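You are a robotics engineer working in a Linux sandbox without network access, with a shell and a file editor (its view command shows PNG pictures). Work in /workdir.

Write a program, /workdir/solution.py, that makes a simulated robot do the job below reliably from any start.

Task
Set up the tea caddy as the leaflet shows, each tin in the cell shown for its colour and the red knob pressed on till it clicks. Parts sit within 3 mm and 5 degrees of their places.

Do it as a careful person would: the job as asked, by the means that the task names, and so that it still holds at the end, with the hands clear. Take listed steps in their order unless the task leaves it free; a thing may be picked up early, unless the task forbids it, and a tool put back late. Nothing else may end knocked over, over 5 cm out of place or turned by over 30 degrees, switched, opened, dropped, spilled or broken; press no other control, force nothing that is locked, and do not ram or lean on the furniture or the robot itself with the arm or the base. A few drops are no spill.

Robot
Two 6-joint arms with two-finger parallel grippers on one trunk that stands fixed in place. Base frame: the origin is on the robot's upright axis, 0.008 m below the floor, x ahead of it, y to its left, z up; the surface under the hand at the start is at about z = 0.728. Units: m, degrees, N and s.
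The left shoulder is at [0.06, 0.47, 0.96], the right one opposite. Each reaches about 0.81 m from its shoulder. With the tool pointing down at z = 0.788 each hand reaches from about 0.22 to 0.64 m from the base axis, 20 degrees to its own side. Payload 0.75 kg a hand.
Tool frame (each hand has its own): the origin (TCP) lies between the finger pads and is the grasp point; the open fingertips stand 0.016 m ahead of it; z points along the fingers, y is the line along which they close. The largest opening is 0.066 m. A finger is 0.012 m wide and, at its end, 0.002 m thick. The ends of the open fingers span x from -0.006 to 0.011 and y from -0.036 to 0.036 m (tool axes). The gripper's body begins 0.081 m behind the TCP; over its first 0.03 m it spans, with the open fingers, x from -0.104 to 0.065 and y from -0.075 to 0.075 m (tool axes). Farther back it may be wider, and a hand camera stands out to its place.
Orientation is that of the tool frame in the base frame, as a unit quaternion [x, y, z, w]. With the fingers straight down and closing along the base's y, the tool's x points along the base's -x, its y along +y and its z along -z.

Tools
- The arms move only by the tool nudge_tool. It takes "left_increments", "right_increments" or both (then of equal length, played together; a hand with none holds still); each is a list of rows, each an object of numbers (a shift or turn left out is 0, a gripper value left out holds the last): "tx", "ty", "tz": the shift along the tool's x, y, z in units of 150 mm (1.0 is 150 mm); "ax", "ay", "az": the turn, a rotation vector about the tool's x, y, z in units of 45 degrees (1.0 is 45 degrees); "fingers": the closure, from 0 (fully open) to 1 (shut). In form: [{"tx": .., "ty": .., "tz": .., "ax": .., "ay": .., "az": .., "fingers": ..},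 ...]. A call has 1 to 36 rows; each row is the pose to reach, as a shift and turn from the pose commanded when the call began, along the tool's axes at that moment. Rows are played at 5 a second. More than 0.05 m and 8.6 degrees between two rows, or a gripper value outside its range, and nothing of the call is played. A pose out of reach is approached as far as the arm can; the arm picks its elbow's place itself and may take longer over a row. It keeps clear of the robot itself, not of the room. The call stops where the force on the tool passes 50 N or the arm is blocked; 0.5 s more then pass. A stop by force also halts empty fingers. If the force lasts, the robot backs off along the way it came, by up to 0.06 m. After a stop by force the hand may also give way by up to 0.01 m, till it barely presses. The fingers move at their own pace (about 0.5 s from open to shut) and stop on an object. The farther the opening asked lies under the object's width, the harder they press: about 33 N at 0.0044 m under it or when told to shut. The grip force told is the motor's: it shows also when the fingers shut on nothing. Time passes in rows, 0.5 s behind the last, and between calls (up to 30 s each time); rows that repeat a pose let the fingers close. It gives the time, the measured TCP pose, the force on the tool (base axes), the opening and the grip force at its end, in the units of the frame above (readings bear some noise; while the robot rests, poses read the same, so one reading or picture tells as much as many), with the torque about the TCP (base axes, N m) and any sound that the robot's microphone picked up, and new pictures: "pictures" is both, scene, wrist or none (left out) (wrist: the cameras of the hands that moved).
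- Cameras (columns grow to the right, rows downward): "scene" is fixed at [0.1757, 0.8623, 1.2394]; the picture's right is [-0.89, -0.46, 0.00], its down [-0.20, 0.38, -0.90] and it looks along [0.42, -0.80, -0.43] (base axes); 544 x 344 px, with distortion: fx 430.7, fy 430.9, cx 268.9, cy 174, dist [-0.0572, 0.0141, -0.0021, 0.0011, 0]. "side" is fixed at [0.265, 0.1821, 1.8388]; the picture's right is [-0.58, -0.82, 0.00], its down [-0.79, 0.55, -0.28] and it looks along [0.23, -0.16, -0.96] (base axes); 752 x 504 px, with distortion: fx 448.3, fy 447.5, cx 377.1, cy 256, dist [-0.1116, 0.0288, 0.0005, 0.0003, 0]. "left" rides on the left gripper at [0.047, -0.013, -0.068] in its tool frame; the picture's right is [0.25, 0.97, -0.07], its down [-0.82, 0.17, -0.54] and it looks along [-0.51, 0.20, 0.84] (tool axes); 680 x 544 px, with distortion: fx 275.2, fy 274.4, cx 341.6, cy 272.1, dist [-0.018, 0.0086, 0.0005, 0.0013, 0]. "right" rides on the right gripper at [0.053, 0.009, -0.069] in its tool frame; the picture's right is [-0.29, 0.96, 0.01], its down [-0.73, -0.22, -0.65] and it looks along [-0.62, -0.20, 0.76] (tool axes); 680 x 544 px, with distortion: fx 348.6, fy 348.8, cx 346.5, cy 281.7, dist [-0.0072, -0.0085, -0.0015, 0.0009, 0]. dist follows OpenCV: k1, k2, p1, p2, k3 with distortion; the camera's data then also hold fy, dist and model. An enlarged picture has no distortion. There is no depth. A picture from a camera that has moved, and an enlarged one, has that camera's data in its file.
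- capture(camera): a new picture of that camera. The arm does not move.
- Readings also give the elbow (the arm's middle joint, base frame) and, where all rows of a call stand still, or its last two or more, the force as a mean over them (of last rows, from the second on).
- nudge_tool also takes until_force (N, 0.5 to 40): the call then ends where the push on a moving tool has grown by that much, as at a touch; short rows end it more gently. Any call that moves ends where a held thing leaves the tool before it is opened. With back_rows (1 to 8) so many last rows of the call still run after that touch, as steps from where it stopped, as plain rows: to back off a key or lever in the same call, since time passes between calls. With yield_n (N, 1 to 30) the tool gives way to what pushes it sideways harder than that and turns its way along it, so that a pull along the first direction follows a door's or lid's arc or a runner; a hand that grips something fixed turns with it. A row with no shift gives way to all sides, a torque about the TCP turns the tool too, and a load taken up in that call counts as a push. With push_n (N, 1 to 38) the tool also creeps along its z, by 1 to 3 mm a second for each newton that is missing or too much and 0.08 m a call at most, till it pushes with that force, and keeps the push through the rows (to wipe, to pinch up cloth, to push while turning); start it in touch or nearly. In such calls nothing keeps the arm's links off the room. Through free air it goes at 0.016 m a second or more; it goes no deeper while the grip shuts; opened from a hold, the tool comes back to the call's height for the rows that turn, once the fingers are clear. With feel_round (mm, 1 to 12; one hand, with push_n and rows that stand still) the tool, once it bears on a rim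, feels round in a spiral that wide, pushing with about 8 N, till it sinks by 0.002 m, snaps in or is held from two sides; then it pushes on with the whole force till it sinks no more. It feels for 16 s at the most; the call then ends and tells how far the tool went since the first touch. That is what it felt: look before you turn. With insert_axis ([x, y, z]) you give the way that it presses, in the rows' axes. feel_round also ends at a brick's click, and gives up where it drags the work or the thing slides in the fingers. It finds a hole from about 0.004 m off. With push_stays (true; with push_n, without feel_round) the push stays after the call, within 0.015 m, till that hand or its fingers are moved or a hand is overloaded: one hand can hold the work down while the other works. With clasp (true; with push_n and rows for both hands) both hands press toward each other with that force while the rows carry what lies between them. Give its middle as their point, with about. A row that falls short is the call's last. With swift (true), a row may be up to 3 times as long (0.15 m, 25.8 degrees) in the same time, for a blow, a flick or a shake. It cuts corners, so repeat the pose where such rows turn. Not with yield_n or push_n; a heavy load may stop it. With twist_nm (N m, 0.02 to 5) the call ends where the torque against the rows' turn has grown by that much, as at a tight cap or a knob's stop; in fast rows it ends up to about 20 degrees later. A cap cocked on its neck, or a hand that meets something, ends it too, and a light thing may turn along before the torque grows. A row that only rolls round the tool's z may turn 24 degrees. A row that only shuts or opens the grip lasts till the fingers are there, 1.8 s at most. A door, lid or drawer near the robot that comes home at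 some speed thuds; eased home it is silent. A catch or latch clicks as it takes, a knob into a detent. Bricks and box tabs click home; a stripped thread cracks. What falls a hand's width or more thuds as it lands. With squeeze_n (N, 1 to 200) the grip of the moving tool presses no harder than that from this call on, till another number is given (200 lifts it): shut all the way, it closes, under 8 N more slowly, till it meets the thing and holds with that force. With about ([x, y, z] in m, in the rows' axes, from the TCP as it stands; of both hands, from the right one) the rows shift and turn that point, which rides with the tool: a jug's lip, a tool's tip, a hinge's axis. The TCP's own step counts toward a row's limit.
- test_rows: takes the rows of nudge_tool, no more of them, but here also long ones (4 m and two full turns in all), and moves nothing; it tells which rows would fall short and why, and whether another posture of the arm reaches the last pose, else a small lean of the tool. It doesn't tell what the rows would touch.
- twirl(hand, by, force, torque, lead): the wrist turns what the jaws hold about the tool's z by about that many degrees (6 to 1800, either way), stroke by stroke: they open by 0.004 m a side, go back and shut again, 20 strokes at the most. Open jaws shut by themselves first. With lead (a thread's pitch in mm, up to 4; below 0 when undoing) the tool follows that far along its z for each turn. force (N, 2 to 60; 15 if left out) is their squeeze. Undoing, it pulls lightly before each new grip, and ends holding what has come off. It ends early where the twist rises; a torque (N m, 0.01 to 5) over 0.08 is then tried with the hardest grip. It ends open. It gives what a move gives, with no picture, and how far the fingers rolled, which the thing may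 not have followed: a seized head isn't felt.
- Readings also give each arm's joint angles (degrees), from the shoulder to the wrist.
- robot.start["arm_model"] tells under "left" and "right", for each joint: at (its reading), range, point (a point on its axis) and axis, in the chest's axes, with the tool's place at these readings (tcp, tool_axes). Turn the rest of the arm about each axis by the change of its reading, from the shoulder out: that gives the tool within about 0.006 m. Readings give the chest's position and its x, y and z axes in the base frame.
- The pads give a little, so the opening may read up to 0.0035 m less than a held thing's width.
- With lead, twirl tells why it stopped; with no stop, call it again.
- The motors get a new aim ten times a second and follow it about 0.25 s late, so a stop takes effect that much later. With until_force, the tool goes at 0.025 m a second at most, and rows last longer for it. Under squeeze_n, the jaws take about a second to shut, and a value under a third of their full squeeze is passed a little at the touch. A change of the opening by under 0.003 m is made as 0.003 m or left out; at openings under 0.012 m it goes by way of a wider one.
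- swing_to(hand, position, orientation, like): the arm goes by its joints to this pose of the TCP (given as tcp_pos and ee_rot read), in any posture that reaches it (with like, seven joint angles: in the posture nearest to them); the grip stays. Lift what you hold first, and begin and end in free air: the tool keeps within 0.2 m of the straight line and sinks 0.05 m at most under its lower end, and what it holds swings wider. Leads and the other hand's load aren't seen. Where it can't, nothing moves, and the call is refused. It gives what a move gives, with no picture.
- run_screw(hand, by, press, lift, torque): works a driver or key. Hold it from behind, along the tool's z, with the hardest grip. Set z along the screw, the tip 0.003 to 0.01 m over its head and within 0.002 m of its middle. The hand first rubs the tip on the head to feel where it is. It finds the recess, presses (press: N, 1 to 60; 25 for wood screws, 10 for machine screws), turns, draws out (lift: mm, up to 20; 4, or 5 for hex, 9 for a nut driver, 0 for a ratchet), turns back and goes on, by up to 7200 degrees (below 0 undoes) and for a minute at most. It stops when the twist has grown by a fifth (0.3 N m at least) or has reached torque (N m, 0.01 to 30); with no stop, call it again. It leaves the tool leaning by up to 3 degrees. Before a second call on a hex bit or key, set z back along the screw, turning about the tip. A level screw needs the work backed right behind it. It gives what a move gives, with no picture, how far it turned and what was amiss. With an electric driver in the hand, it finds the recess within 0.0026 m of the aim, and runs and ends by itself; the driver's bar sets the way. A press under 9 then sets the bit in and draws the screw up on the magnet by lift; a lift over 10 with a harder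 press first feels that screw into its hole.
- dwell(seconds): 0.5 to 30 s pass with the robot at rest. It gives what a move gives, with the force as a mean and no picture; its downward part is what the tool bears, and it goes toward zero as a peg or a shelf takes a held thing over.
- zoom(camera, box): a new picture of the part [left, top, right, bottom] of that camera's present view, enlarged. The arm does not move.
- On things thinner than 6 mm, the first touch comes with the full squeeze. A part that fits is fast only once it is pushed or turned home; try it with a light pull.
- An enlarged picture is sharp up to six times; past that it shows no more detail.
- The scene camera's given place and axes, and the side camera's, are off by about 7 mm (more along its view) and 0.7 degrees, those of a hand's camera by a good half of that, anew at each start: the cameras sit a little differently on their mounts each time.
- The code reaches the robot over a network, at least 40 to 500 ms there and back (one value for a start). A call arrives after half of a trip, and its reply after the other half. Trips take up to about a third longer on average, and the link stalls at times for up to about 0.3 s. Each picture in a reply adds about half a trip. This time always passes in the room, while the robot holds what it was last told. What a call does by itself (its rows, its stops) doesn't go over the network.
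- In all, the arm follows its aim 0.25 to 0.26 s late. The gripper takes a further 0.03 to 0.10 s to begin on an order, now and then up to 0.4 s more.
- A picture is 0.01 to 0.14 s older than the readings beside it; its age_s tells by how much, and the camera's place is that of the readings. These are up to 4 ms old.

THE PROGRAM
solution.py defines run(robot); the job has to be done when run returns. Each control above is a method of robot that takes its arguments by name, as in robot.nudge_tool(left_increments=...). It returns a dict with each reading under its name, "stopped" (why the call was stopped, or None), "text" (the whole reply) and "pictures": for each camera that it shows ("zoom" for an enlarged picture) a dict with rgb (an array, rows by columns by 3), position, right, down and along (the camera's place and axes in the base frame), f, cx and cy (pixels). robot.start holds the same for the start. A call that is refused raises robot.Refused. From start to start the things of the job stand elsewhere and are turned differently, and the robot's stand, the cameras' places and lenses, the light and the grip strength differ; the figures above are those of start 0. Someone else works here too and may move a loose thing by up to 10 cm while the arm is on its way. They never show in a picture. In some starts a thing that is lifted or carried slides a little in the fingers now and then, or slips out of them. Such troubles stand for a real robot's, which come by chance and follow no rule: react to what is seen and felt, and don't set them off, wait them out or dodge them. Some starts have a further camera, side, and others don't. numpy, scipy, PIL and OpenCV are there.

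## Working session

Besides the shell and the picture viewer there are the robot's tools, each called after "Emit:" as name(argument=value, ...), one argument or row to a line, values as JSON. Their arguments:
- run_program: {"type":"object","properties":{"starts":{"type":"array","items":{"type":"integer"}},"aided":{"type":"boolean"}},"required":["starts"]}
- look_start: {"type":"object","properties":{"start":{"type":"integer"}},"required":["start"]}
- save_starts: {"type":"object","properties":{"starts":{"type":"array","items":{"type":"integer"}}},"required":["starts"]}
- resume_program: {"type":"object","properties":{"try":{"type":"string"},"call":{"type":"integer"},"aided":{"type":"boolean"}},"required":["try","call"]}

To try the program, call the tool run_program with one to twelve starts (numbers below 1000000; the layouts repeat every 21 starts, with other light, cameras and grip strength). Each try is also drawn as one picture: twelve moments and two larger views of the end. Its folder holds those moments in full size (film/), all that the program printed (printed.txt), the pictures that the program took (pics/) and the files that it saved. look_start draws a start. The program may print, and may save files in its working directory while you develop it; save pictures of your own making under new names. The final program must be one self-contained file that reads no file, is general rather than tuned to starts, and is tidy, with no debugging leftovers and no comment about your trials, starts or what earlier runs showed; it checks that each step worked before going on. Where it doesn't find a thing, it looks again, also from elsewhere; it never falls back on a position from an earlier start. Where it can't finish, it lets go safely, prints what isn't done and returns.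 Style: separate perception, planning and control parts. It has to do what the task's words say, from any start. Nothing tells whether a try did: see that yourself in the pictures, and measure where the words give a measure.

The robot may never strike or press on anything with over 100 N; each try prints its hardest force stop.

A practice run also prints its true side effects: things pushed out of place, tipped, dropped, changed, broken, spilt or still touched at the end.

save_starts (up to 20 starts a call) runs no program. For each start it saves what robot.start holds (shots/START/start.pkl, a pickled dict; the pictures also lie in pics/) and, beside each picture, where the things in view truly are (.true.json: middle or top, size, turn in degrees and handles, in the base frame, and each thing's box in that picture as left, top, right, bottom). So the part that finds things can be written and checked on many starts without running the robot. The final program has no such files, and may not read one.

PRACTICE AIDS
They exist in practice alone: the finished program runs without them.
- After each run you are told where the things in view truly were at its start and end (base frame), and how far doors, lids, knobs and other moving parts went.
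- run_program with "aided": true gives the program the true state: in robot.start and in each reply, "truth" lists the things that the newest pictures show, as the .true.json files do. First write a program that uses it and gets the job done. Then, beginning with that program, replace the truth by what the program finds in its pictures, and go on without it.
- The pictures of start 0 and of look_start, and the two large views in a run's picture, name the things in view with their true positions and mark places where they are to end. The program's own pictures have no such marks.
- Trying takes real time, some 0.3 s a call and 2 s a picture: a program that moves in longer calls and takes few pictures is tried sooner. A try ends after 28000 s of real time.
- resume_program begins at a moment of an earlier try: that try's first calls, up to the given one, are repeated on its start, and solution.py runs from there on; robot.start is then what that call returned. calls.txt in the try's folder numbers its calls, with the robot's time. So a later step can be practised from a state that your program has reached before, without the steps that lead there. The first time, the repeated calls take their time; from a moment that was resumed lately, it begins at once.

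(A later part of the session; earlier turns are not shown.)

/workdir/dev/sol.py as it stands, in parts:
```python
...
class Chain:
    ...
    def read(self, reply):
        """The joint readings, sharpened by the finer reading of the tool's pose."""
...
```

```bash
cd /workdir; cat dev/mockall.sh
```

```text
cd /workdir/dev; python3 mock.py 0 1 2 3 4 5 6 7 8 9 > /tmp/m1.txt 2>&1 & python3 mock.py 10 11 12 13 14 15 16 17 18 19 > /tmp/m2.txt 2>&1; wait; cat /tmp/m1.txt /tmp/m2.txt | sed -E 's/([a-z ]{4,6} [0-9]+ \[[^]]*\]; )*([a-z ]{4,6} [0-9]+) \[[^]]*\];/\2/'
```

```bash
cd /workdir && cat src/k_job.py
```

```text
# =============================================================================
# The job
# =============================================================================

ATTEMPTS = 10
FAULTS = (Trouble, ValueError, LookupError, cv2.error)   # a degenerate picture or fit counts as trouble too


class Job(Skills):
    def __init__(self, robot):
        super().__init__(robot)
        self.shots, self.surveyed, self.order, self.bench, self.rack_home = [], False, None, None, None

    # ---- getting to know the scene ----

    def survey(self):
        """Look over the table with both hands; each further survey adds pictures from other places."""
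        world, again = self.world, len(self.shots) // (2 * len(SURVEY))
        aside = 0.05 * bool(again) * turn(Z * 2.1 * again) @ X
        for arm in self.arms:
            self.rig.reset_aim(arm)
        for arm in sorted(self.arms, key=lambda a: -a.tool.p[2]):
            self.retire(arm)
        for arm in self.arms:
            for eye, target, roll, width in SURVEY:
                self.look_from(arm, eye + aside / 2, target + 2 * aside[:2], roll, width * MM)
                self.shots.append(self.eyes.shot(arm))
            self.retire(arm)
        shots = self.shots[-4 * len(SURVEY):]
        if world.caddy.lost and not self.surveyed:
            for arm in self.arms:
                calibrate_mount(arm.chain, [shot for shot in shots if shot.limb.chain is arm.chain])
            calibrate_arms([arm.chain for arm in self.arms], shots, world)
        for arm in self.arms:
            arm.place()
        views = [shot.view for shot in shots]
        self.order = self.order or read_leaflet(views, world)
        find_lost(Search(views, world), world, FAINTLY if again else FAIRLY)
        if world.missing or not self.order:
            raise Trouble(f"the {world.missing[0].name if world.missing else 'leaflet'} isn't found")
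        self.shots, self.surveyed = [], True

    # ---- keeping the caddy within reach ----

    def lay_rod_aside(self, body, room):
        """Lay the rod elsewhere if it leaves the body less than so much room."""
        rod = self.world.rod
        if rod.parent is None and body.distance(rod.outside(ROD.skin)).min() < room:
            lift = partial(plan_slide, self.planner, body=rod, goal=shift(45 * MM * Z) @ rod.T)
            self.pick(needed(lift([self.right]) or lift([self.left]), rod))
            self.lay_down(self.holder_of(rod), [body])

    def clear_bench(self):
        """Put the rod, the tins and the knob aside where they would be too close to the caddy."""
        ghost, parked = self.world.caddy.copy_at(self.bench), []
        self.lay_rod_aside(ghost, 6 * MM)
        for _ in range(8):
            near = [b for b in self.world.small if b not in parked and ghost.distance(b.outside(b.shape.skin)).min() < 35 * MM]
            if not near:
                return
            arm = self.hand_for(near[0])
            if arm.held:
                self.lay_down(arm, [ghost])
            move = plan_access(self.planner, arm, near[0], [arm], [ghost])
            self.park(move)
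            parked.append(move.part)
        raise Trouble("there is no room for the caddy")

    def users_of(self, part):
        """The hands that have to reach a parked part."""
        return list({self.hand_for(part), self.left}) if part is self.world.knob else [self.hand_for(part)]

    def bring_caddy(self):
        """Both hands have to reach all of the caddy from above; bring it near, and back if it gets moved."""
        def on_bench():
            return self.bench is not None and np.all(np.abs(difference(self.bench, caddy.T)) < spreads((20, 20, 6), (3, 3, 9)))

        caddy = self.world.caddy
        for _ in range(4):
            if not on_bench():
                self.bench = work_place(self.planner, caddy)
            if on_bench():
                return
            self.clear_bench()
            free = [arm for arm in self.arms if not arm.held]
            plans = (plan_carry(self.planner, caddy, self.bench, room * MM) for room in (36, 25, 14) if len(free) == 2)
            plan = next(filter(None, plans), None)
            if plan:
                self.carry(caddy, *plan)
                continue
            far = len(free) == 2 and norm(caddy.p - self.bench[:3, 3]) > 0.13
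            move = plan_drawing_near(self.planner, caddy) if far else plan_slide(self.planner, free, caddy, self.bench)
            if move is None:
                return   # the work is tried where the caddy stands
            self.stand_back(self.rig.other(move.arm))
            self.slide(move)

    # ---- dividers, card and tins ----

    def align(self, arm, focus, optional=()):
        """Measure where the held part and the caddy are, with both cameras."""
        self.check_hold(arm)
        views = self.eyes.views(arm) + self.eyes.views(self.rig.other(arm), focus)
        self.track_held(arm, views, {self.world.caddy: PUSHED}, optional)

    def post_watcher(self, move, focus):
        """Put the other hand's camera on the focus points, out of the way of the move and across its own camera's view."""
        hand = self.planner.ghost(move.arm, move.poses[-1] @ move.grip, move.target.width)
        if not self.watch(self.rig.other(move.arm), focus, crowd=move.arm.bodies + hand.bodies, ignore=[move.part],
                          along=hand.tool.T[:3, 1]):
            raise Trouble(f"no place from which to watch the {move.part.name}")

    def leave_seated(self, move, seat, spread):
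        """Let go, back off and return how far the part sits from its seat, in the seat's axes."""
        arm, part, caddy = move.arm, move.part, self.world.caddy
        self.check_hold(arm)
        self.let_go(arm, move.target.width, caddy)
        part.local = seat
        self.move_by(arm, 45 * MM * Z)
        views = self.eyes.views(arm) + self.eyes.views(self.rig.other(arm), part.outside(part.shape.vertices))
        self.eyes.track(views, {caddy: PUSHED, part: spread}, least=0.3)
        return difference(seat, part.local)

    def insert(self, arm, seat, depth, foot, focus):
        """Guide the held plate's foot into grooves whose mouths lie `depth` above its seat."""
        plate, caddy, rig = arm.held, self.world.caddy, self.rig

        def goal(rise):
            return caddy.T @ shift(rise * Z) @ seat @ inverse(plate.local)

        self.align(arm, focus)
        for slack in np.linspace(3, 5, 4) * MM:
            rig.settle(arm, goal(depth + 7 * MM), 2.5 * MM, apply(plate.local, foot))
            self.align(arm, focus)
            rig.settle(arm, goal(depth + 2.5 * MM), 1.1 * MM, apply(plate.local, foot))
            if rig.feed(arm, goal(-0.5 * MM), -Z, plate.local[:3, 3]) < slack:
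                rig.relax(arm)
                self.align(arm, focus, [plate])
                if rig.feed(arm, goal(slack - MM), -Z, plate.local[:3, 3]) < slack:
                    return
        raise Trouble(f"the {plate.name} doesn't go in")

    def plan_plate(self, plate, target):
        """A move for a divider or the card; if need be, the rack is drawn near or the plate changes hands."""
        if self.holder_of(plate) and self.planner.variety > 1:
            self.pass_on(plate, target)
        arm, rack = self.hand_for(plate), self.world.rack
        move = plan_move(self.planner, arm, plate, target, 10)
        drawing = not move and plate.parent is rack and plate.upright and plan_rack_near(self.planner, arm, plate, target)
        if drawing:
            self.rack_home = rack.T if self.rack_home is None else self.rack_home
            self.slide(drawing)
        for _ in range(4):
            move = move or plan_move(self.planner, self.hand_for(plate), plate, target)
            if move:
                return move
            self.pass_on(plate, target)
        raise Trouble(f"no grip for the {plate.name}")

    def pass_on(self, plate, target):
        """The other hand takes a fallen or badly held plate: so that it can slot it in, or else by its bottom edge."""
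        if not self.holder_of(plate):
            self.pick(needed(plan_lift(self.planner, plate), plate))
        giver = self.holder_of(plate)
        exchange = partial(plan_exchange, self.planner, giver, self.rig.other(giver))
        move = exchange(grips_on(plate), target) or exchange(bottom_grips(plate))
        if move is None:
            raise Trouble(f"the hands can't pass the {plate.name}")
        self.travel(giver, move.poses[0] @ inverse(plate.local))
        self.check_hold(giver)
        self.track_held(giver, self.eyes.views(giver), {})
        self.take_over(move.arm, move.grip, move.source)

    def free_plate(self, plate):
        """Take up a divider that lies hemmed in, after drawing it into the open or moving the caddy or the rod away."""
        for _ in range(3):
            drawing = (plan_drawing_clear(self.planner, self.hand_for(plate), plate)
                       or plan_drawing_away(self.planner, self.world.caddy, plate))
            if drawing:
                self.slide(drawing)
            else:
                self.lay_rod_aside(plate, 40 * MM)
            move = plan_lift(self.planner, plate)
            if move:
                break
        self.pick(needed(move, plate))

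    def slot_in(self, plate, seat):
        """Lower a divider or the card into its grooves."""
        caddy = self.world.caddy
        foot = np.outer((-1, 0, 1), X) * plate.shape.vertices[:, 0].max() * plate.scale

        def seated():
            return plate.parent is caddy and plate.upright and any(
                np.abs(apply(plate.local, foot) - apply(T, foot)).max() < 2.8 * MM for T in spun(seat, 2))

        if seated():
            return
        depth = RIM * MM * caddy.scale - seat[2, 3]
        hover = ((POST_TOP if plate.shape is LONG else RIM) * caddy.scale + 12) * MM
        move = self.plan_plate(plate, Station(twins(plate, caddy.T @ seat), hover * Z, thickness_of(plate) + 8 * MM))
        seat = inverse(caddy.T) @ move.poses[-1]
        focus = apply(move.poses[-1], np.vstack([foot + (depth + rise * MM) * Z for rise in (3, 25)]))
        self.fetch(move)
        self.post_watcher(move, focus)
        self.insert(move.arm, seat, depth, foot, focus)
        if apply(twist(self.leave_seated(move, seat, SEATED)), foot)[:, 2].max() > 2.5 * MM:
            raise Trouble(f"the {plate.name} isn't down")

    def return_rack(self):
        rack = self.world.rack
        if self.rack_home is not None and norm(rack.p - self.rack_home[:3, 3]) > 25 * MM:
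            self.slide(needed(plan_slide(self.planner, [self.left], rack, self.rack_home), rack))

    def plan_small(self, arm, part, target):
        """A move for a tin or the knob; things are first stood elsewhere if that gives a better grip."""
        for bound in (20,) * 4 if part.parent else (4, 8, 12, 20, 20):
            move = plan_move(self.planner, arm, part, target, bound)
            if move:
                return move
            giver = self.hand_for(part)
            self.park(giver is not arm and plan_handover(self.planner, giver, arm, part, target)
                      or plan_access(self.planner, giver, part, self.users_of(part)))
        raise Trouble(f"no grip for the {part.name}")

    def off_middle(self, tin, cell):
        return norm(tin.local[:3, 3] - cell[:3, 3]) if tin.parent is self.world.caddy and tin.upright else np.inf

    def stand_in(self, tin, cell):
        """Stand a tin in its cell, and take it up again while it stands too far from the middle."""
        for within in (1.3, 1.5, 1.7, 1.9, 2.2):
            if self.off_middle(tin, cell) > within * MM:
                self.lower_tin(tin, cell)
        if self.off_middle(tin, cell) > 2.6 * MM:
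            raise Trouble(f"the {tin.name} stands off the middle of its cell")

    def lower_tin(self, tin, cell):
        arm, caddy, rig = self.hand_for(tin), self.world.caddy, self.rig
        inside = self.off_middle(tin, cell) < 15 * MM
        target = Station(spun(caddy.T @ cell), (TIN_HEIGHT * tin.scale + 20) * MM * Z, thickness_of(tin) + 8 * MM)
        move = self.plan_small(arm, tin, target)
        seat = inverse(caddy.T) @ move.poses[-1]
        focus = apply(move.poses[-1], corners((-18, -18, 55), (18, 18, TIN_HEIGHT)) * MM * tin.scale)

        def goal(rise):
            return shift(rise * Z) @ caddy.T @ seat @ inverse(tin.local)

        (self.pick if inside else self.fetch)(move)
        self.post_watcher(move, focus)
        if not inside:
            self.align(arm, focus)
            for rise in (target.way_out[2] - 5 * MM, RIM * MM):
                rig.settle(arm, goal(rise), 2.5 * MM, tin.local[:3, 3])
        rig.settle(arm, goal(7 * MM), 2.5 * MM, tin.local[:3, 3])
        self.align(arm, focus, [tin])
        for within in np.geomspace(0.8, 2, 9) * MM:
            rig.follow({arm: arm.line(goal(2 * MM))})
            if norm(difference(shift(2 * MM * Z) @ caddy.T @ seat, tin.T)[:3] * (1, 1, 0.5)) < within:
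                break
        self.leave_seated(move, seat, IN_CELL)

    def check_tins(self, limits):
        """Measure all the tins, since later work may have shifted one; each round has its limit (mm)."""
        caddy, tins = self.world.caddy, [self.world.tins[colour] for colour in self.order]
        cells = dict(zip(tins, self.world.seats(TIN)))
        for tin in sorted(tins, key=lambda tin: not self.holder_of(tin)):
            if self.off_middle(tin, cells[tin]) > 15 * MM:
                self.stand_in(tin, cells[tin])
        for limit in limits:
            lids = np.array([tin.at(0, 0, TIN_HEIGHT + 2) for tin in tins])
            for arm in self.arms:
                self.watch(arm, lids, 0.26, 50, self.rig.other(arm).bodies)
            self.eyes.track(self.eyes.views(self.left, lids) + self.eyes.views(self.right, lids),
                            {caddy: PUSHED, **dict.fromkeys(tins, 0.5 * IN_CELL)}, tins)
            shifted = [tin for tin in tins if self.off_middle(tin, cells[tin]) > limit * MM]
            for tin in shifted:
                self.stand_in(tin, cells[tin])
            if not shifted:
                return

    # ---- the handle ----

    def lead_through(self, move, face):
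        """Lead the rod through the post whose near face lies at this x of the caddy.

        The caddy slides away when the rod catches, so each stretch is checked by eye.
        """
        arm, rod, caddy, rig = move.arm, move.part, self.world.caddy, self.rig
        seat, tip = inverse(caddy.T) @ move.poses[-1], ROD_LENGTH * MM * rod.scale * Z
        depth, shoulder = face * MM * caddy.scale - apply(seat, tip)[0], (ROD_STUB + 3) * MM * rod.scale
        focus = caddy.outside(corners((face + 3, -10, HOLE - 10), (face + 40, 10, HOLE + 10)) * MM)

        def to_go():
            return (inverse(caddy.T) @ rod.T - seat)[0, 3]

        def goal(back):
            aside = min(catches // 2, 1.5) * MM * turn(X * 2.4 * catches) @ Z * (back > depth - shoulder - 10 * MM)
            return caddy.T @ shift(back * X + aside) @ seat @ inverse(rod.local)

        self.post_watcher(move, focus)
        self.align(arm, focus)
        for catches in range(8):
            if to_go() > depth - shoulder / 2:
                rig.settle(arm, goal(depth + 7 * MM), 2.5 * MM, apply(rod.local, tip))
                self.align(arm, focus)
            rig.settle(arm, goal(min(to_go() + 5 * MM, depth + 2.5 * MM)), 1.1 * MM, apply(rod.local, tip))
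            aimed = to_go()
            while to_go() < aimed + 3.5 * MM:
                if to_go() < 3 * MM:
                    return
                aimed = depth - shoulder - 5 * MM if to_go() > depth - shoulder else to_go() - 60 * MM
                aimed = aimed if aimed > 6 * MM else -0.5 * MM
                rig.feed(arm, goal(aimed), -caddy.T[:3, 0], apply(rod.local, tip))
                rig.relax(arm)
                self.align(arm, focus, [rod])
        raise Trouble("the rod doesn't go in")

    def plan_rod(self):
        """The two hands' moves with the rod; a fallen one is first drawn clear, and a badly held one laid down."""
        world, rod = self.world, self.world.rod
        for bound in (3 if rod.middle[2] < world.table + 14 * MM else 20, 20, 20, 20):
            moves = plan_threading(self.planner, world.caddy, rod, bound + self.planner.variety)
            if moves:
                return moves
            drawing = not self.right.held and world.rod_to_go is None and plan_drawing_clear(self.planner, self.right, rod)
            if drawing:
                self.slide(drawing)
            elif self.right.held:
                self.lay_down(self.right)
        raise Trouble("no grip for the rod")

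    def thread_rod(self):
        """The right hand leads the rod through its post; the left takes it over and leads it through the other."""
        world, caddy, rod, left, right = self.world, self.world.caddy, self.world.rod, self.left, self.right
        if rod.parent is caddy and world.rod_to_go is not None and world.rod_to_go < 5:
            return
        if not left.held:
            first, second = self.plan_rod()
            if first:
                (self.fetch if world.rod_to_go is None else self.pick)(first)
                right.exit = unit(first.target.way_out), (first.poses[-1] @ first.grip)[:3, 3] + first.target.way_out
                self.lead_through(first, LENGTH + POST)
            rod.local = rod.local @ pose(turn(Z * yaw_of(inverse(rod.T) @ second.poses[-1])))
            above = Station([rod.T], -45 * MM * (rod.T @ second.grip)[:3, 2], second.target.width)
            if right.held:
                self.take_over(left, second.grip, above)
            else:
                self.reach_for(left, rod, second.grip, above, LYING_ROUND)
                self.take(left, rod, second.grip)
                left.exit = None
        move = plan_rod_home(self.planner, caddy, rod)
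        seat = inverse(caddy.T) @ move.poses[-1]
        self.lead_through(move, -LENGTH)
        self.leave_seated(move, seat, THREADED)

    def touch(self, arm, part, z, facing):
        """Bring the fingertips close to the end face of the rod or the knob."""
        move, rod = plan_touch(self.planner, arm, part, z, facing), self.world.rod
        grip = inverse(part.T) @ move.poses[0] @ move.grip
        self.hover(arm, part.T @ grip, move.source.way_out, OPENING)
        self.eyes.track(self.eyes.views(arm), {self.world.caddy: PUSHED, rod: THREADED}, [rod])
        self.rig.grip({arm: move.source.width})
        self.rig.settle(arm, shift(0.1 * move.source.way_out) @ part.T @ grip, 1.5 * MM)
        return grip

    def slip_on(self, on_stub):
        """Feel lightly for the stub with the knob's bore; on_stub gives the tool's pose at a distance from home."""
        left, knob, rod, axis = self.left, self.world.knob, self.world.rod, self.world.rod.T[:3, 2]
        for misses in range(7):
            self.check_hold(left)
            self.track_held(left, self.eyes.views(left), {self.world.caddy: PUSHED, rod: THREADED}, [rod, knob], 0.3)
            aside = shift(min(misses // 2, 2) * MM * turn(axis * 2.4 * misses) @ Z)
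            self.rig.settle(left, aside @ on_stub(15 * MM), 0.9 * MM, knob.local[:3, 3])
            if self.rig.feed(left, aside @ on_stub(4 * MM), -axis, knob.local[:3, 3], force=2.0, stride=4 * MM) < 3 * MM:
                return
            self.move_by(left, 14 * MM * axis)
        raise Trouble("the knob doesn't go onto the rod")

    def squeeze_handle(self, goals):
        """Press knob and rod together ever harder, until the knob clicks."""
        rig, axis = self.rig, self.world.rod.T[:3, 2]
        joints = {arm: arm.line(goal)[-1] for arm, goal in goals.items()}
        try:
            for force in (0, 2, *range(4, 29, 3)):
                rig.ease({arm: arm.pressing_aim(-force * arm.chain.side * axis, q=q) for arm, q in joints.items()})
                if rig.clicks or rig.reply["left_force"] @ axis > 33:
                    break
        finally:
            rig.relax(*self.arms)

    def fit_knob(self):
        """The left hand presses the knob on while the right one backs the rod's head."""
        rig, left, right = self.rig, self.left, self.right
        caddy, knob, rod = self.world.caddy, self.world.knob, self.world.rod
        seat = shift((ROD_LENGTH - ROD_STUB) * MM * rod.scale * Z)

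        def home():
            """The rod's pose when its head lies against the post."""
            return rod.T @ shift(difference(rod.local, rod_seat(caddy))[2] * Z)

        def on_stub(back):
            return home() @ shift(back * Z) @ seat @ inverse(knob.local)

        if knob.parent is not rod:
            target = Station(spun(home() @ seat), 50 * MM * rod.T[:3, 2], thickness_of(knob) + 16 * MM, crowd=pressing_room())
            move = self.plan_small(left, knob, target)
            seat = inverse(home()) @ move.poses[-1]
            focus = apply(move.poses[-1], corners((-14, -14, 2), (14, 14, 50)) * MM)
            self.fetch(move)
            self.post_watcher(move, focus)
            self.align(left, focus)
            rig.settle(left, on_stub(32 * MM), 2 * MM, knob.local[:3, 3])
            self.align(left, focus)
            backing = self.touch(right, rod, 0, -1)
            rig.feed(right, home() @ shift(-MM * Z) @ backing, rod.T[:3, 2], force=1.5)
            rig.clicks = 0
            self.slip_on(on_stub)
            self.squeeze_handle({left: on_stub(3 * MM), right: home() @ backing})
            self.let_go(left, target.width, rod)
            knob.local = seat
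        elif not rig.clicks:
            backing, pressing = self.touch(right, rod, 0, -1), self.touch(left, knob, KNOB_HEIGHT, 1)
            self.squeeze_handle({left: home() @ knob.local @ pressing, right: home() @ backing})
        for arm in self.arms:
            self.withdraw(arm)
        if not rig.clicks:
            self.eyes.track(self.eyes.views(left), {caddy: PUSHED, knob: THREADED})
            raise Trouble("the knob hasn't clicked")

    def clear_hands(self):
        for arm in self.arms:
            self.retire(arm)

    # ---- the order of the work, and what to do about trouble ----

    def steps(self):
        """The steps in the leaflet's order: a description, the action and the part that it needs."""
        world = self.world
        shorts = sorted(world.shorts, key=lambda plate: norm(plate.p - self.left.chain.shoulder))
        plates = zip([*shorts, world.long, world.card], [*world.seats(SHORT), *world.seats(LONG), *world.seats(CARD)])
        tins = zip([world.tins[colour] for colour in self.order], world.seats(TIN))
        return [*((f"slot in the {plate.name}", partial(self.slot_in, plate, seat), plate) for plate, seat in plates),
                ("put the rack back", self.return_rack, None),
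                *((f"stand the {tin.name} in its cell", partial(self.stand_in, tin, seat), tin) for tin, seat in tins),
                ("centre the tins", partial(self.check_tins, (1.8, 2.1, 2.4)), None),
                ("thread the rod", self.thread_rod, world.rod), ("press on the knob", self.fit_knob, world.knob),
                ("check the tins", partial(self.check_tins, (2.9,)), None), ("take the hands away", self.clear_hands, None)]

    def prepare(self, part):
        """Before work on a part, the hands hold nothing else, nor by a grip that keeps failing, and the caddy is near."""
        for arm in self.arms:
            failing = self.planner.variety and part.shape in (TIN, KNOB)
            if arm.held and (arm.held is not part or failing or (part is self.world.knob and arm is self.right)):
                if arm.held.shape in (TIN, KNOB):
                    self.park(plan_access(self.planner, arm, arm.held, self.users_of(arm.held)))
                else:
                    self.lay_down(arm)
        if part.shape in (SHORT, LONG) and part.parent is None and not plan_lift(self.planner, part):
            self.free_plate(part)
        if self.world.knob.parent is not self.world.rod and (part is self.world.knob or self.world.rod_to_go is None):
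            self.bring_caddy()

    def recover(self, trouble, part):
        """Back out of the work and find out how things stand now."""
        if isinstance(trouble, Stopped):
            self.part_hands()
        for arm in sorted(self.arms, key=lambda arm: bool(arm.held)):
            if arm.held:
                with contextlib.suppress(Unseen):
                    self.check_hold(arm)
            self.withdraw(arm)
        if not self.surveyed:
            return
        if self.world.missing and self.planner.variety and not any(arm.held for arm in self.arms):
            return self.survey()
        for arm in self.arms if self.planner.variety else ():
            self.stand_back(arm)
        body = next(iter(self.world.missing), trouble.body if isinstance(trouble, Unseen) else part)
        if body and not self.holder_of(body):
            self.review(body, isinstance(trouble, Unseen))

    def attempt(self, action, part=None):
        troubles = []
        while len(troubles) < ATTEMPTS:
            repeats = sum(str(trouble) == str(troubles[-1]) for trouble in troubles[:-1])
            self.planner.variety = min(repeats, 3)
            try:
                if troubles:
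                    self.recover(troubles[-1], part)
                if part:
                    self.prepare(part)
                return action()
            except FAULTS as trouble:
                troubles.append(trouble)
                print(f"Trouble: {trouble}.")
        raise troubles[-1]

    def lay_down(self, arm, avoid=()):
        """Lower what the hand holds onto a free part of the table, and let go; a rod in a post is left there."""
        width = min(arm.width + 20 * MM, OPENING)
        self.withdraw(arm)
        goal = None if self.threading(arm) else plan_laying(self.planner, arm, avoid)
        if goal is not None:
            self.hover(arm, goal, 45 * MM * Z)
            self.rig.feed(arm, goal, -Z, force=2.0)
        self.let_go(arm, width)

    def give_up(self):
        for arm in self.arms:
            with contextlib.suppress(*FAULTS):
                if arm.held:
                    self.lay_down(arm)
                self.retire(arm)

    def work(self):
        steps = [("find the parts and set up the caddy", self.survey, None)]
        try:
            self.attempt(self.survey)
            steps = self.steps()
            while steps:
                self.attempt(*steps[0][1:])
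                steps.pop(0)
            print("The caddy is set up, and the knob has clicked.")
        except FAULTS as trouble:
            self.give_up()
            print(f"Stopped because {trouble}. Not done: {', '.join(name for name, _, _ in steps)}.")


def run(robot):
    Job(robot).work()
```

```bash
cd /workdir && awk 'length>122 {print FILENAME": "FNR": "$0}' src/*.py; awk '{print length}' src/*.py | sort -n | awk '{a[int($1/5)*5]++} END{for(k in a) print k, a[k]}' | sort -n | tail -8
```

```text
src/c_parts.py: 42: RACK = Blocks([(s * 29, s * 41, max(y + 3, -100), min(y + 37, 100), SLOT_FLOOR, 28) for s in (-1, 1) for y in range(-120, 81, 40)]
src/d_world.py: 79:         return [body.T] + [T for T in poses if not any(b.distance(apply(T, [(0.02, 0, 0.03)]))[0] < MM for b in self.known)]
src/e_vision.py: 158:     sights are pairs of a view and a body. loose maps a frame to how far it may be off: six spreads (shift, turn, in its own axes)
src/e_vision.py: 227:         """How many outline samples (or inner ones too) found their edge, and their share in the direction where it is least."""
src/f_finding.py: 35:     bare = (np.abs(spots[:, :2] - (0.48, 0)) < (0.25, 0.55)).all(1) & (first_hits(eye, spots, world.known + view.masks)[1] < 0)
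src/f_finding.py: 59:         self.tones = [cv2.resize(tones_of(view, world), None, fx=1 / 4, fy=1 / 4, interpolation=cv2.INTER_AREA) for view in views]
src/f_finding.py: 152:             scores = cv2.matchTemplate(silhouette, gain, cv2.TM_CCORR) if reach else (silhouette * gain).sum(keepdims=True)
src/f_finding.py: 209:         """Batches of poses with their spreads, and by how much these have to win: on the table, then in a seat or anywhere."""
src/f_finding.py: 238:             if most > (CLEARLY if body.shape in (TIN, KNOB) else 1.5 * CLEARLY) and not self.world.carrier_of(body.copy_at(best)):
src/f_finding.py: 266:         if facing > 0.25 and view.holds(pixels).all() and first_hits(view.camera.p, np.vstack(points), scene + view.masks)[0].min() > 1:
src/f_finding.py: 278:     gaps = {other: min(other.distance(skin).min(), ghost.distance(other.outside(other.shape.skin)).min()) for other in others}
src/f_finding.py: 321:         orders = [[slots[k] for k in order] for order in itertools.permutations(range(5)) if order[0] < order[1] < order[2]]
src/f_finding.py: 395:             lids = np.median(cv2.remap(tones, np.float32((cells[:, None] + patch) @ lattice), None, cv2.INTER_LINEAR), axis=1)
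src/g_calibration.py: 51:             camera.put(pose(turn(np.cross(*shot.view.rays([pixel + aside, pixel]))) @ camera.T[:3, :3], camera.p), limb.tool)
src/g_tracking.py: 38:         bodies = [*loose, *(b for b in self.world.known if b.shape in (SHORT, LONG) and b.parent in loose and b not in loose)]
src/g_tracking.py: 41:         return Fit(list(itertools.product(views, bodies)), [*self.world.known, self.world.trunk], {**loose, **hands}, rounds)
src/g_tracking.py: 63:             if body.parent and np.abs(apply(local, body.shape.vertices) - apply(body.local, body.shape.vertices)).max() > 2 * MM:
src/g_tracking.py: 81:             evidence, T = self.evidence_for(views, part, T, lambda b: spread_about(b, shift(b.middle), spread), (1, 0.5, 0.15))
src/g_tracking.py: 118:         slips += [arm.taken @ shift(aside * MM * (Z if part.shape is ROD else X)) for aside in (-42, -28, -14, 14, 28, 42)]
src/h_planning.py: 167:             if gap < 45 * MM and gain > 0 and arm.chain.strain(goal) < 1 and obstacles.gap(sum(ghosts, []), 10 * MM) > room:
src/h_planning.py: 186:         things = [b for b in [*self.world.known, self.world.trunk, *crowd] if b not in ignore and not b.rides_on(arm.tool)]
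src/h_planning.py: 233:         clear = (h for h in np.arange(20, 130, 5) * MM if obstacles.gap([caddy.copy_at(shift(h * Z) @ T)], room + MM) > room)
src/h_planning.py: 243:             ends = [Station([T], -55 * MM * (T @ grip)[:3, 2], min(thickness + 24 * MM, OPENING)) for T in (caddy.T, goal)]
src/h_planning.py: 246:                 plan = planner.choose(arm, caddy, [(cost, grip)], ends + [Station([T], 0 * Z, thickness) for T in way[::2]], bound)
src/h_planning.py: 265:     for _, goal in sorted(options, key=lambda option: option[0]) if plan_slide(planner, planner.arms, body, body.T) else ():
src/h_planning.py: 297:     return [((lean / 35) ** 2 + 0.3 * (azimuth % 180 == 0), pinch(np.array([x, 0, 118 * MM * caddy.scale]), azimuth, lean))
src/h_planning.py: 316:             for aside, depth, cost in places for x in sorted({-aside, aside}) for azimuth in (0, 180) for lean in range(-56, 57, 8)]
src/h_planning.py: 326:     return [(x / 40 + (lean / 30) ** 2, pose(turn(face * X * np.pi / 2), (plate.shape.centre + end * x * MM * X) * plate.scale)
src/h_planning.py: 388:         stations = [Station([T], 50 * MM * Z, min(thickness_of(plate, grips[0][1]) + room * MM, OPENING)) for room in (14, 4)]
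src/h_planning.py: 399:         T = pose(turn(Z * yaw * DEG) @ turn(X * roll * DEG), (0.45, 0, planner.world.table + rise)) @ shift(-plate.shape.centre)
src/h_planning.py: 412:     grid = np.array([(x, y, world.table + 15 * MM) for x in np.arange(0.3, 0.63, 0.02) for y in np.arange(-0.5, 0.5, 0.02)])
src/h_planning.py: 414:     room = np.min([np.linalg.norm((grid[:, None] - b.outside(b.shape.skin))[..., :2], axis=2).min(1) for b in others], axis=0)
src/h_planning.py: 431:         if arm.chain.strain(goal) < 1 and obstacles.gap([part.copy_at(way @ part.T), *planner.ghost(arm, goal).outer], 6 * MM) > 5 * MM:
src/h_planning.py: 444:             move = plan_move(planner, arm, part, Station(poses or spun(spot), 45 * MM * Z, width), 9 if part.upright else 12)
src/h_planning.py: 490:         holds = [((x, y, RIM - 14), X) for x in (-97, -32, 32, 97) for y in (5 - WIDTH, WIDTH - 5) if y < 0 or abs(x) > 70]
src/h_planning.py: 493:     return [((lean / 35) ** 2 + norm((point - body.middle)[:2]) / 0.04, inverse(body.T) @ pinch(point, azimuth + half, lean))
src/h_planning.py: 502:     moves = [Move(arm, body, stations, plan) for arm in arms for plan in [planner.choose(arm, body, grips, stations)] if plan]
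src/h_planning.py: 556:     return Move(planner.arms[0], rod, [Station([home], 0 * Z, thickness_of(rod) + 20 * MM)], (0, inverse(rod.local), [home]))
src/j_skills.py: 119:                 if self.watch(arm, points, 0.3, 58, self.rig.other(arm).bodies, away_from=[view.camera.p for view in views]):
src/j_skills.py: 121:             near = [b for b in world.known if b.parent is None and b is not world.rest and b.distance(spot[None])[0] < reach]
src/j_skills.py: 272:             body.put(pose(turn(Z * yaw_of(body.T @ inverse(start))), (*body.middle[:2], middle[2])) @ shift(-middle) @ start)
src/k_job.py: 60:             near = [b for b in self.world.small if b not in parked and ghost.distance(b.outside(b.shape.skin)).min() < 35 * MM]
src/k_job.py: 78:             return self.bench is not None and np.all(np.abs(difference(self.bench, caddy.T)) < spreads((20, 20, 6), (3, 3, 9)))
src/k_job.py: 109:         """Put the other hand's camera on the focus points, out of the way of the move and across its own camera's view."""
src/k_job.py: 327:             drawing = not self.right.held and world.rod_to_go is None and plan_drawing_clear(self.planner, self.right, rod)
src/k_job.py: 407:             target = Station(spun(home() @ seat), 50 * MM * rod.T[:3, 2], thickness_of(knob) + 16 * MM, crowd=pressing_room())
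src/k_job.py: 449:                 ("check the tins", partial(self.check_tins, (2.9,)), None), ("take the hands away", self.clear_hands, None)]
100 93
105 80
110 61
115 65
120 34
125 25
130 6
135 2
```

```bash
cd /workdir && cp -r src bak/17pre && python3 -c "import black" 2>&1; cat > dev/wrap.py <<'EOF'
import ast,glob,io,tokenize
LIM=120
def wrap(path):
    src=open(path).read(); lines=src.split('\n'); tree=ast.dump(ast.parse(src))
    toks=list(tokenize.generate_tokens(io.StringIO(src).readline))
    stack=[]; cands={}
    for k,t in enumerate(toks):
        r,c=t.start
        if t.type==tokenize.OP and t.string in ')]}': stack.pop()
        if len(lines[r-1] if r<=len(lines) else '')>LIM and stack and toks[k-1].start[0]==r:
            prev=toks[k-1].string
            kind={'for':0,'if':0.5,'and':1,'or':1}.get(t.string) if t.type==tokenize.NAME else None
            if kind is None and prev==',' and t.type not in (tokenize.NL,): kind=1.5
            if kind is not None:
                ind=stack[-1]
                a,b=lines[r-1][:c].rstrip(),' '*ind+lines[r-1][c:]
                if len(a)<=LIM and len(b)<=LIM: cands.setdefault(r,[]).append((len(stack)*2+kind-c/1000,a,b))
        if t.type==tokenize.OP and t.string in '([{': stack.append(c+1)
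    for r in range(len(lines),0,-1):
        if len(lines[r-1])>LIM:
            if r in cands:
                _,a,b=min(cands[r]); print(f'{path}:{r}\n{a}\n{b}')
            else: print(f'{path}:{r} MANUAL\n{lines[r-1]}')
for p in sorted(glob.glob('src/*.py')): wrap(p)
EOF
python3 dev/wrap.py
```

```text
Traceback (most recent call last):
  File "<string>", line 1, in <module>
    import black
ModuleNotFoundError: No module named 'black'
src/c_parts.py:42
RACK = Blocks([(s * 29, s * 41, max(y + 3, -100), min(y + 37, 100), SLOT_FLOOR, 28) for s in (-1, 1)
               for y in range(-120, 81, 40)]
src/d_world.py:79
        return [body.T] + [T for T in poses
                           if not any(b.distance(apply(T, [(0.02, 0, 0.03)]))[0] < MM for b in self.known)]
src/e_vision.py:227 MANUAL
        """How many outline samples (or inner ones too) found their edge, and their share in the direction where it is least."""
src/e_vision.py:158 MANUAL
    sights are pairs of a view and a body. loose maps a frame to how far it may be off: six spreads (shift, turn, in its own axes)
src/e_vision.py:104
        unforeseen = np.array([b.shape is TRUNK for b in scene] + [False, True])[behind] & ~meets_table(eye,
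                                                                                                        points - eye)
src/f_finding.py:395
            lids = np.median(cv2.remap(tones, np.float32((cells[:, None] + patch) @ lattice), None, cv2.INTER_LINEAR),
                             axis=1)
src/f_finding.py:326
        return np.array([sum(np.roll(maps[plate.shape][k], -np.round((T @ slot)[:2, 3] / search.STEP).astype(int),
                                     (0, 1))
src/f_finding.py:321
        orders = [[slots[k] for k in order]
                  for order in itertools.permutations(range(5)) if order[0] < order[1] < order[2]]
src/f_finding.py:278
    gaps = {other: min(other.distance(skin).min(), ghost.distance(other.outside(other.shape.skin)).min())
            for other in others}
src/f_finding.py:266
        if facing > 0.25 and view.holds(pixels).all() and first_hits(view.camera.p, np.vstack(points),
                                                                     scene + view.masks)[0].min() > 1:
src/f_finding.py:238 MANUAL
            if most > (CLEARLY if body.shape in (TIN, KNOB) else 1.5 * CLEARLY) and not self.world.carrier_of(body.copy_at(best)):
src/f_finding.py:209 MANUAL
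        """Batches of poses with their spreads, and by how much these have to win: on the table, then in a seat or anywhere."""
src/f_finding.py:180
        fit = Fit(list(itertools.product(self.views, group)),
                  [b for b in self.world.things if not b.lost or b in group],
src/f_finding.py:152
            scores = cv2.matchTemplate(silhouette, gain,
                                       cv2.TM_CCORR) if reach else (silhouette * gain).sum(keepdims=True)
src/f_finding.py:140 MANUAL
        return [np.float32((likeness - 0.4) * ((depth > norm(point - view.camera.p)) | (depth > 0.1) & (likeness > 0.4)))
src/f_finding.py:59
        self.tones = [cv2.resize(tones_of(view, world), None, fx=1 / 4, fy=1 / 4, interpolation=cv2.INTER_AREA)
                      for view in views]
src/f_finding.py:49
    return [body.scale * points[chosen][:count]
            for chosen in (shape.distance(points) < 0, np.abs(beside - 0.01) < 0.005)]
src/f_finding.py:35
    bare = (np.abs(spots[:, :2] - (0.48, 0)) < (0.25, 0.55)).all(1) & (first_hits(eye, spots,
                                                                                  world.known + view.masks)[1] < 0)
src/g_calibration.py:51
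            camera.put(pose(turn(np.cross(*shot.view.rays([pixel + aside, pixel]))) @ camera.T[:3, :3], camera.p),
                       limb.tool)
src/g_tracking.py:118
        slips += [arm.taken @ shift(aside * MM * (Z if part.shape is ROD else X))
                  for aside in (-42, -28, -14, 14, 28, 42)]
src/g_tracking.py:81
            evidence, T = self.evidence_for(views, part, T, lambda b: spread_about(b, shift(b.middle), spread),
                                            (1, 0.5, 0.15))
src/g_tracking.py:63
            if body.parent and np.abs(apply(local, body.shape.vertices) - apply(body.local,
                                                                                body.shape.vertices)).max() > 2 * MM:
src/g_tracking.py:41
        return Fit(list(itertools.product(views, bodies)), [*self.world.known, self.world.trunk], {**loose, **hands},
                   rounds)
src/g_tracking.py:38
        bodies = [*loose,
                  *(b for b in self.world.known if b.shape in (SHORT, LONG) and b.parent in loose and b not in loose)]
src/h_planning.py:556
    return Move(planner.arms[0], rod, [Station([home], 0 * Z, thickness_of(rod) + 20 * MM)],
                (0, inverse(rod.local), [home]))
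src/h_planning.py:502
    moves = [Move(arm, body, stations, plan) for arm in arms
             for plan in [planner.choose(arm, body, grips, stations)] if plan]
src/h_planning.py:493
    return [((lean / 35) ** 2 + norm((point - body.middle)[:2]) / 0.04,
             inverse(body.T) @ pinch(point, azimuth + half, lean))
src/h_planning.py:490
        holds = [((x, y, RIM - 14), X) for x in (-97, -32, 32, 97)
                 for y in (5 - WIDTH, WIDTH - 5) if y < 0 or abs(x) > 70]
src/h_planning.py:444
            move = plan_move(planner, arm, part, Station(poses or spun(spot), 45 * MM * Z, width), 9
                             if part.upright else 12)
src/h_planning.py:437 MANUAL
    """Moves that stand the part on a free spot; failing that, a fallen part is laid there with its top toward the arm."""
src/h_planning.py:431
        if arm.chain.strain(goal) < 1 and obstacles.gap([part.copy_at(way @ part.T), *planner.ghost(arm, goal).outer],
                                                        6 * MM) > 5 * MM:
src/h_planning.py:414
    room = np.min([np.linalg.norm((grid[:, None] - b.outside(b.shape.skin))[..., :2], axis=2).min(1) for b in others],
                  axis=0)
src/h_planning.py:412
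    grid = np.array([(x, y, world.table + 15 * MM) for x in np.arange(0.3, 0.63, 0.02)
                     for y in np.arange(-0.5, 0.5, 0.02)])
src/h_planning.py:399
        T = pose(turn(Z * yaw * DEG) @ turn(X * roll * DEG),
                 (0.45, 0, planner.world.table + rise)) @ shift(-plate.shape.centre)
src/h_planning.py:388
        stations = [Station([T], 50 * MM * Z, min(thickness_of(plate, grips[0][1]) + room * MM, OPENING))
                    for room in (14, 4)]
src/h_planning.py:326
    return [(x / 40 + (lean / 30) ** 2,
             pose(turn(face * X * np.pi / 2), (plate.shape.centre + end * x * MM * X) * plate.scale)
src/h_planning.py:316
            for aside, depth, cost in places for x in sorted({-aside, aside}) for azimuth in (0, 180)
            for lean in range(-56, 57, 8)]
src/h_planning.py:297
    return [((lean / 35) ** 2 + 0.3 * (azimuth % 180 == 0),
             pinch(np.array([x, 0, 118 * MM * caddy.scale]), azimuth, lean))
src/h_planning.py:266
        if obstacles.gap([body.copy_at(between(body.T, goal, share)) for share in (1, 0.75, 0.5, 0.25)],
                         12 * MM) > room:
src/h_planning.py:265
    for _, goal in sorted(options, key=lambda option: option[0]) if plan_slide(planner, planner.arms, body,
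                                                                               body.T) else ():
src/h_planning.py:246
                plan = planner.choose(arm, caddy, [(cost, grip)],
                                      ends + [Station([T], 0 * Z, thickness) for T in way[::2]], bound)
src/h_planning.py:243
            ends = [Station([T], -55 * MM * (T @ grip)[:3, 2], min(thickness + 24 * MM, OPENING))
                    for T in (caddy.T, goal)]
src/h_planning.py:233
        clear = (h for h in np.arange(20, 130, 5) * MM
                 if obstacles.gap([caddy.copy_at(shift(h * Z) @ T)], room + MM) > room)
src/h_planning.py:223 MANUAL
            places.append((((50 * MM - gap) / (20 * MM)) ** 2 + 20 * (gap < 8 * MM) + len(near) + ((y - 0.02) / 0.04) ** 2
src/h_planning.py:192
            cost = 4 * np.mean(first_hits(eye, points,
                                          things)[0] < 1) + abs(rise) / 24 + 2 * (far - 1) + 2 * self.whim()
src/h_planning.py:186
        things = [b for b in [*self.world.known, self.world.trunk, *crowd]
                  if b not in ignore and not b.rides_on(arm.tool)]
src/h_planning.py:167
            if gap < 45 * MM and gain > 0 and arm.chain.strain(goal) < 1 and obstacles.gap(sum(ghosts, []),
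                                                                                           10 * MM) > room:
src/h_planning.py:82
                gap = obstacles.gap(self.ghost(arm, shift(share * station.way_out) @ T @ grip, station.width).outer,
                                    gap)
src/j_skills.py:272
            body.put(pose(turn(Z * yaw_of(body.T @ inverse(start))),
                          (*body.middle[:2], middle[2])) @ shift(-middle) @ start)
src/j_skills.py:121
            near = [b for b in world.known
                    if b.parent is None and b is not world.rest and b.distance(spot[None])[0] < reach]
src/j_skills.py:119
                if self.watch(arm, points, 0.3, 58, self.rig.other(arm).bodies,
                              away_from=[view.camera.p for view in views]):
src/k_job.py:452 MANUAL
        """Before work on a part, the hands hold nothing else, nor by a grip that keeps failing, and the caddy is near."""
src/k_job.py:449
                ("check the tins", partial(self.check_tins, (2.9,)), None),
                ("take the hands away", self.clear_hands, None)]
src/k_job.py:407
            target = Station(spun(home() @ seat), 50 * MM * rod.T[:3, 2], thickness_of(knob) + 16 * MM,
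                             crowd=pressing_room())
src/k_job.py:376
            if self.rig.feed(left, aside @ on_stub(4 * MM), -axis, knob.local[:3, 3], force=2.0,
                             stride=4 * MM) < 3 * MM:
src/k_job.py:327
            drawing = not self.right.held and world.rod_to_go is None and plan_drawing_clear(self.planner, self.right,
                                                                                             rod)
src/k_job.py:151
        drawing = not move and plate.parent is rack and plate.upright and plan_rack_near(self.planner, arm, plate,
                                                                                         target)
src/k_job.py:109 MANUAL
        """Put the other hand's camera on the focus points, out of the way of the move and across its own camera's view."""
src/k_job.py:78
            return self.bench is not None and np.all(np.abs(difference(self.bench, caddy.T)) < spreads((20, 20, 6),
                                                                                                       (3, 3, 9)))
src/k_job.py:60
            near = [b for b in self.world.small
                    if b not in parked and ghost.distance(b.outside(b.shape.skin)).min() < 35 * MM]
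```

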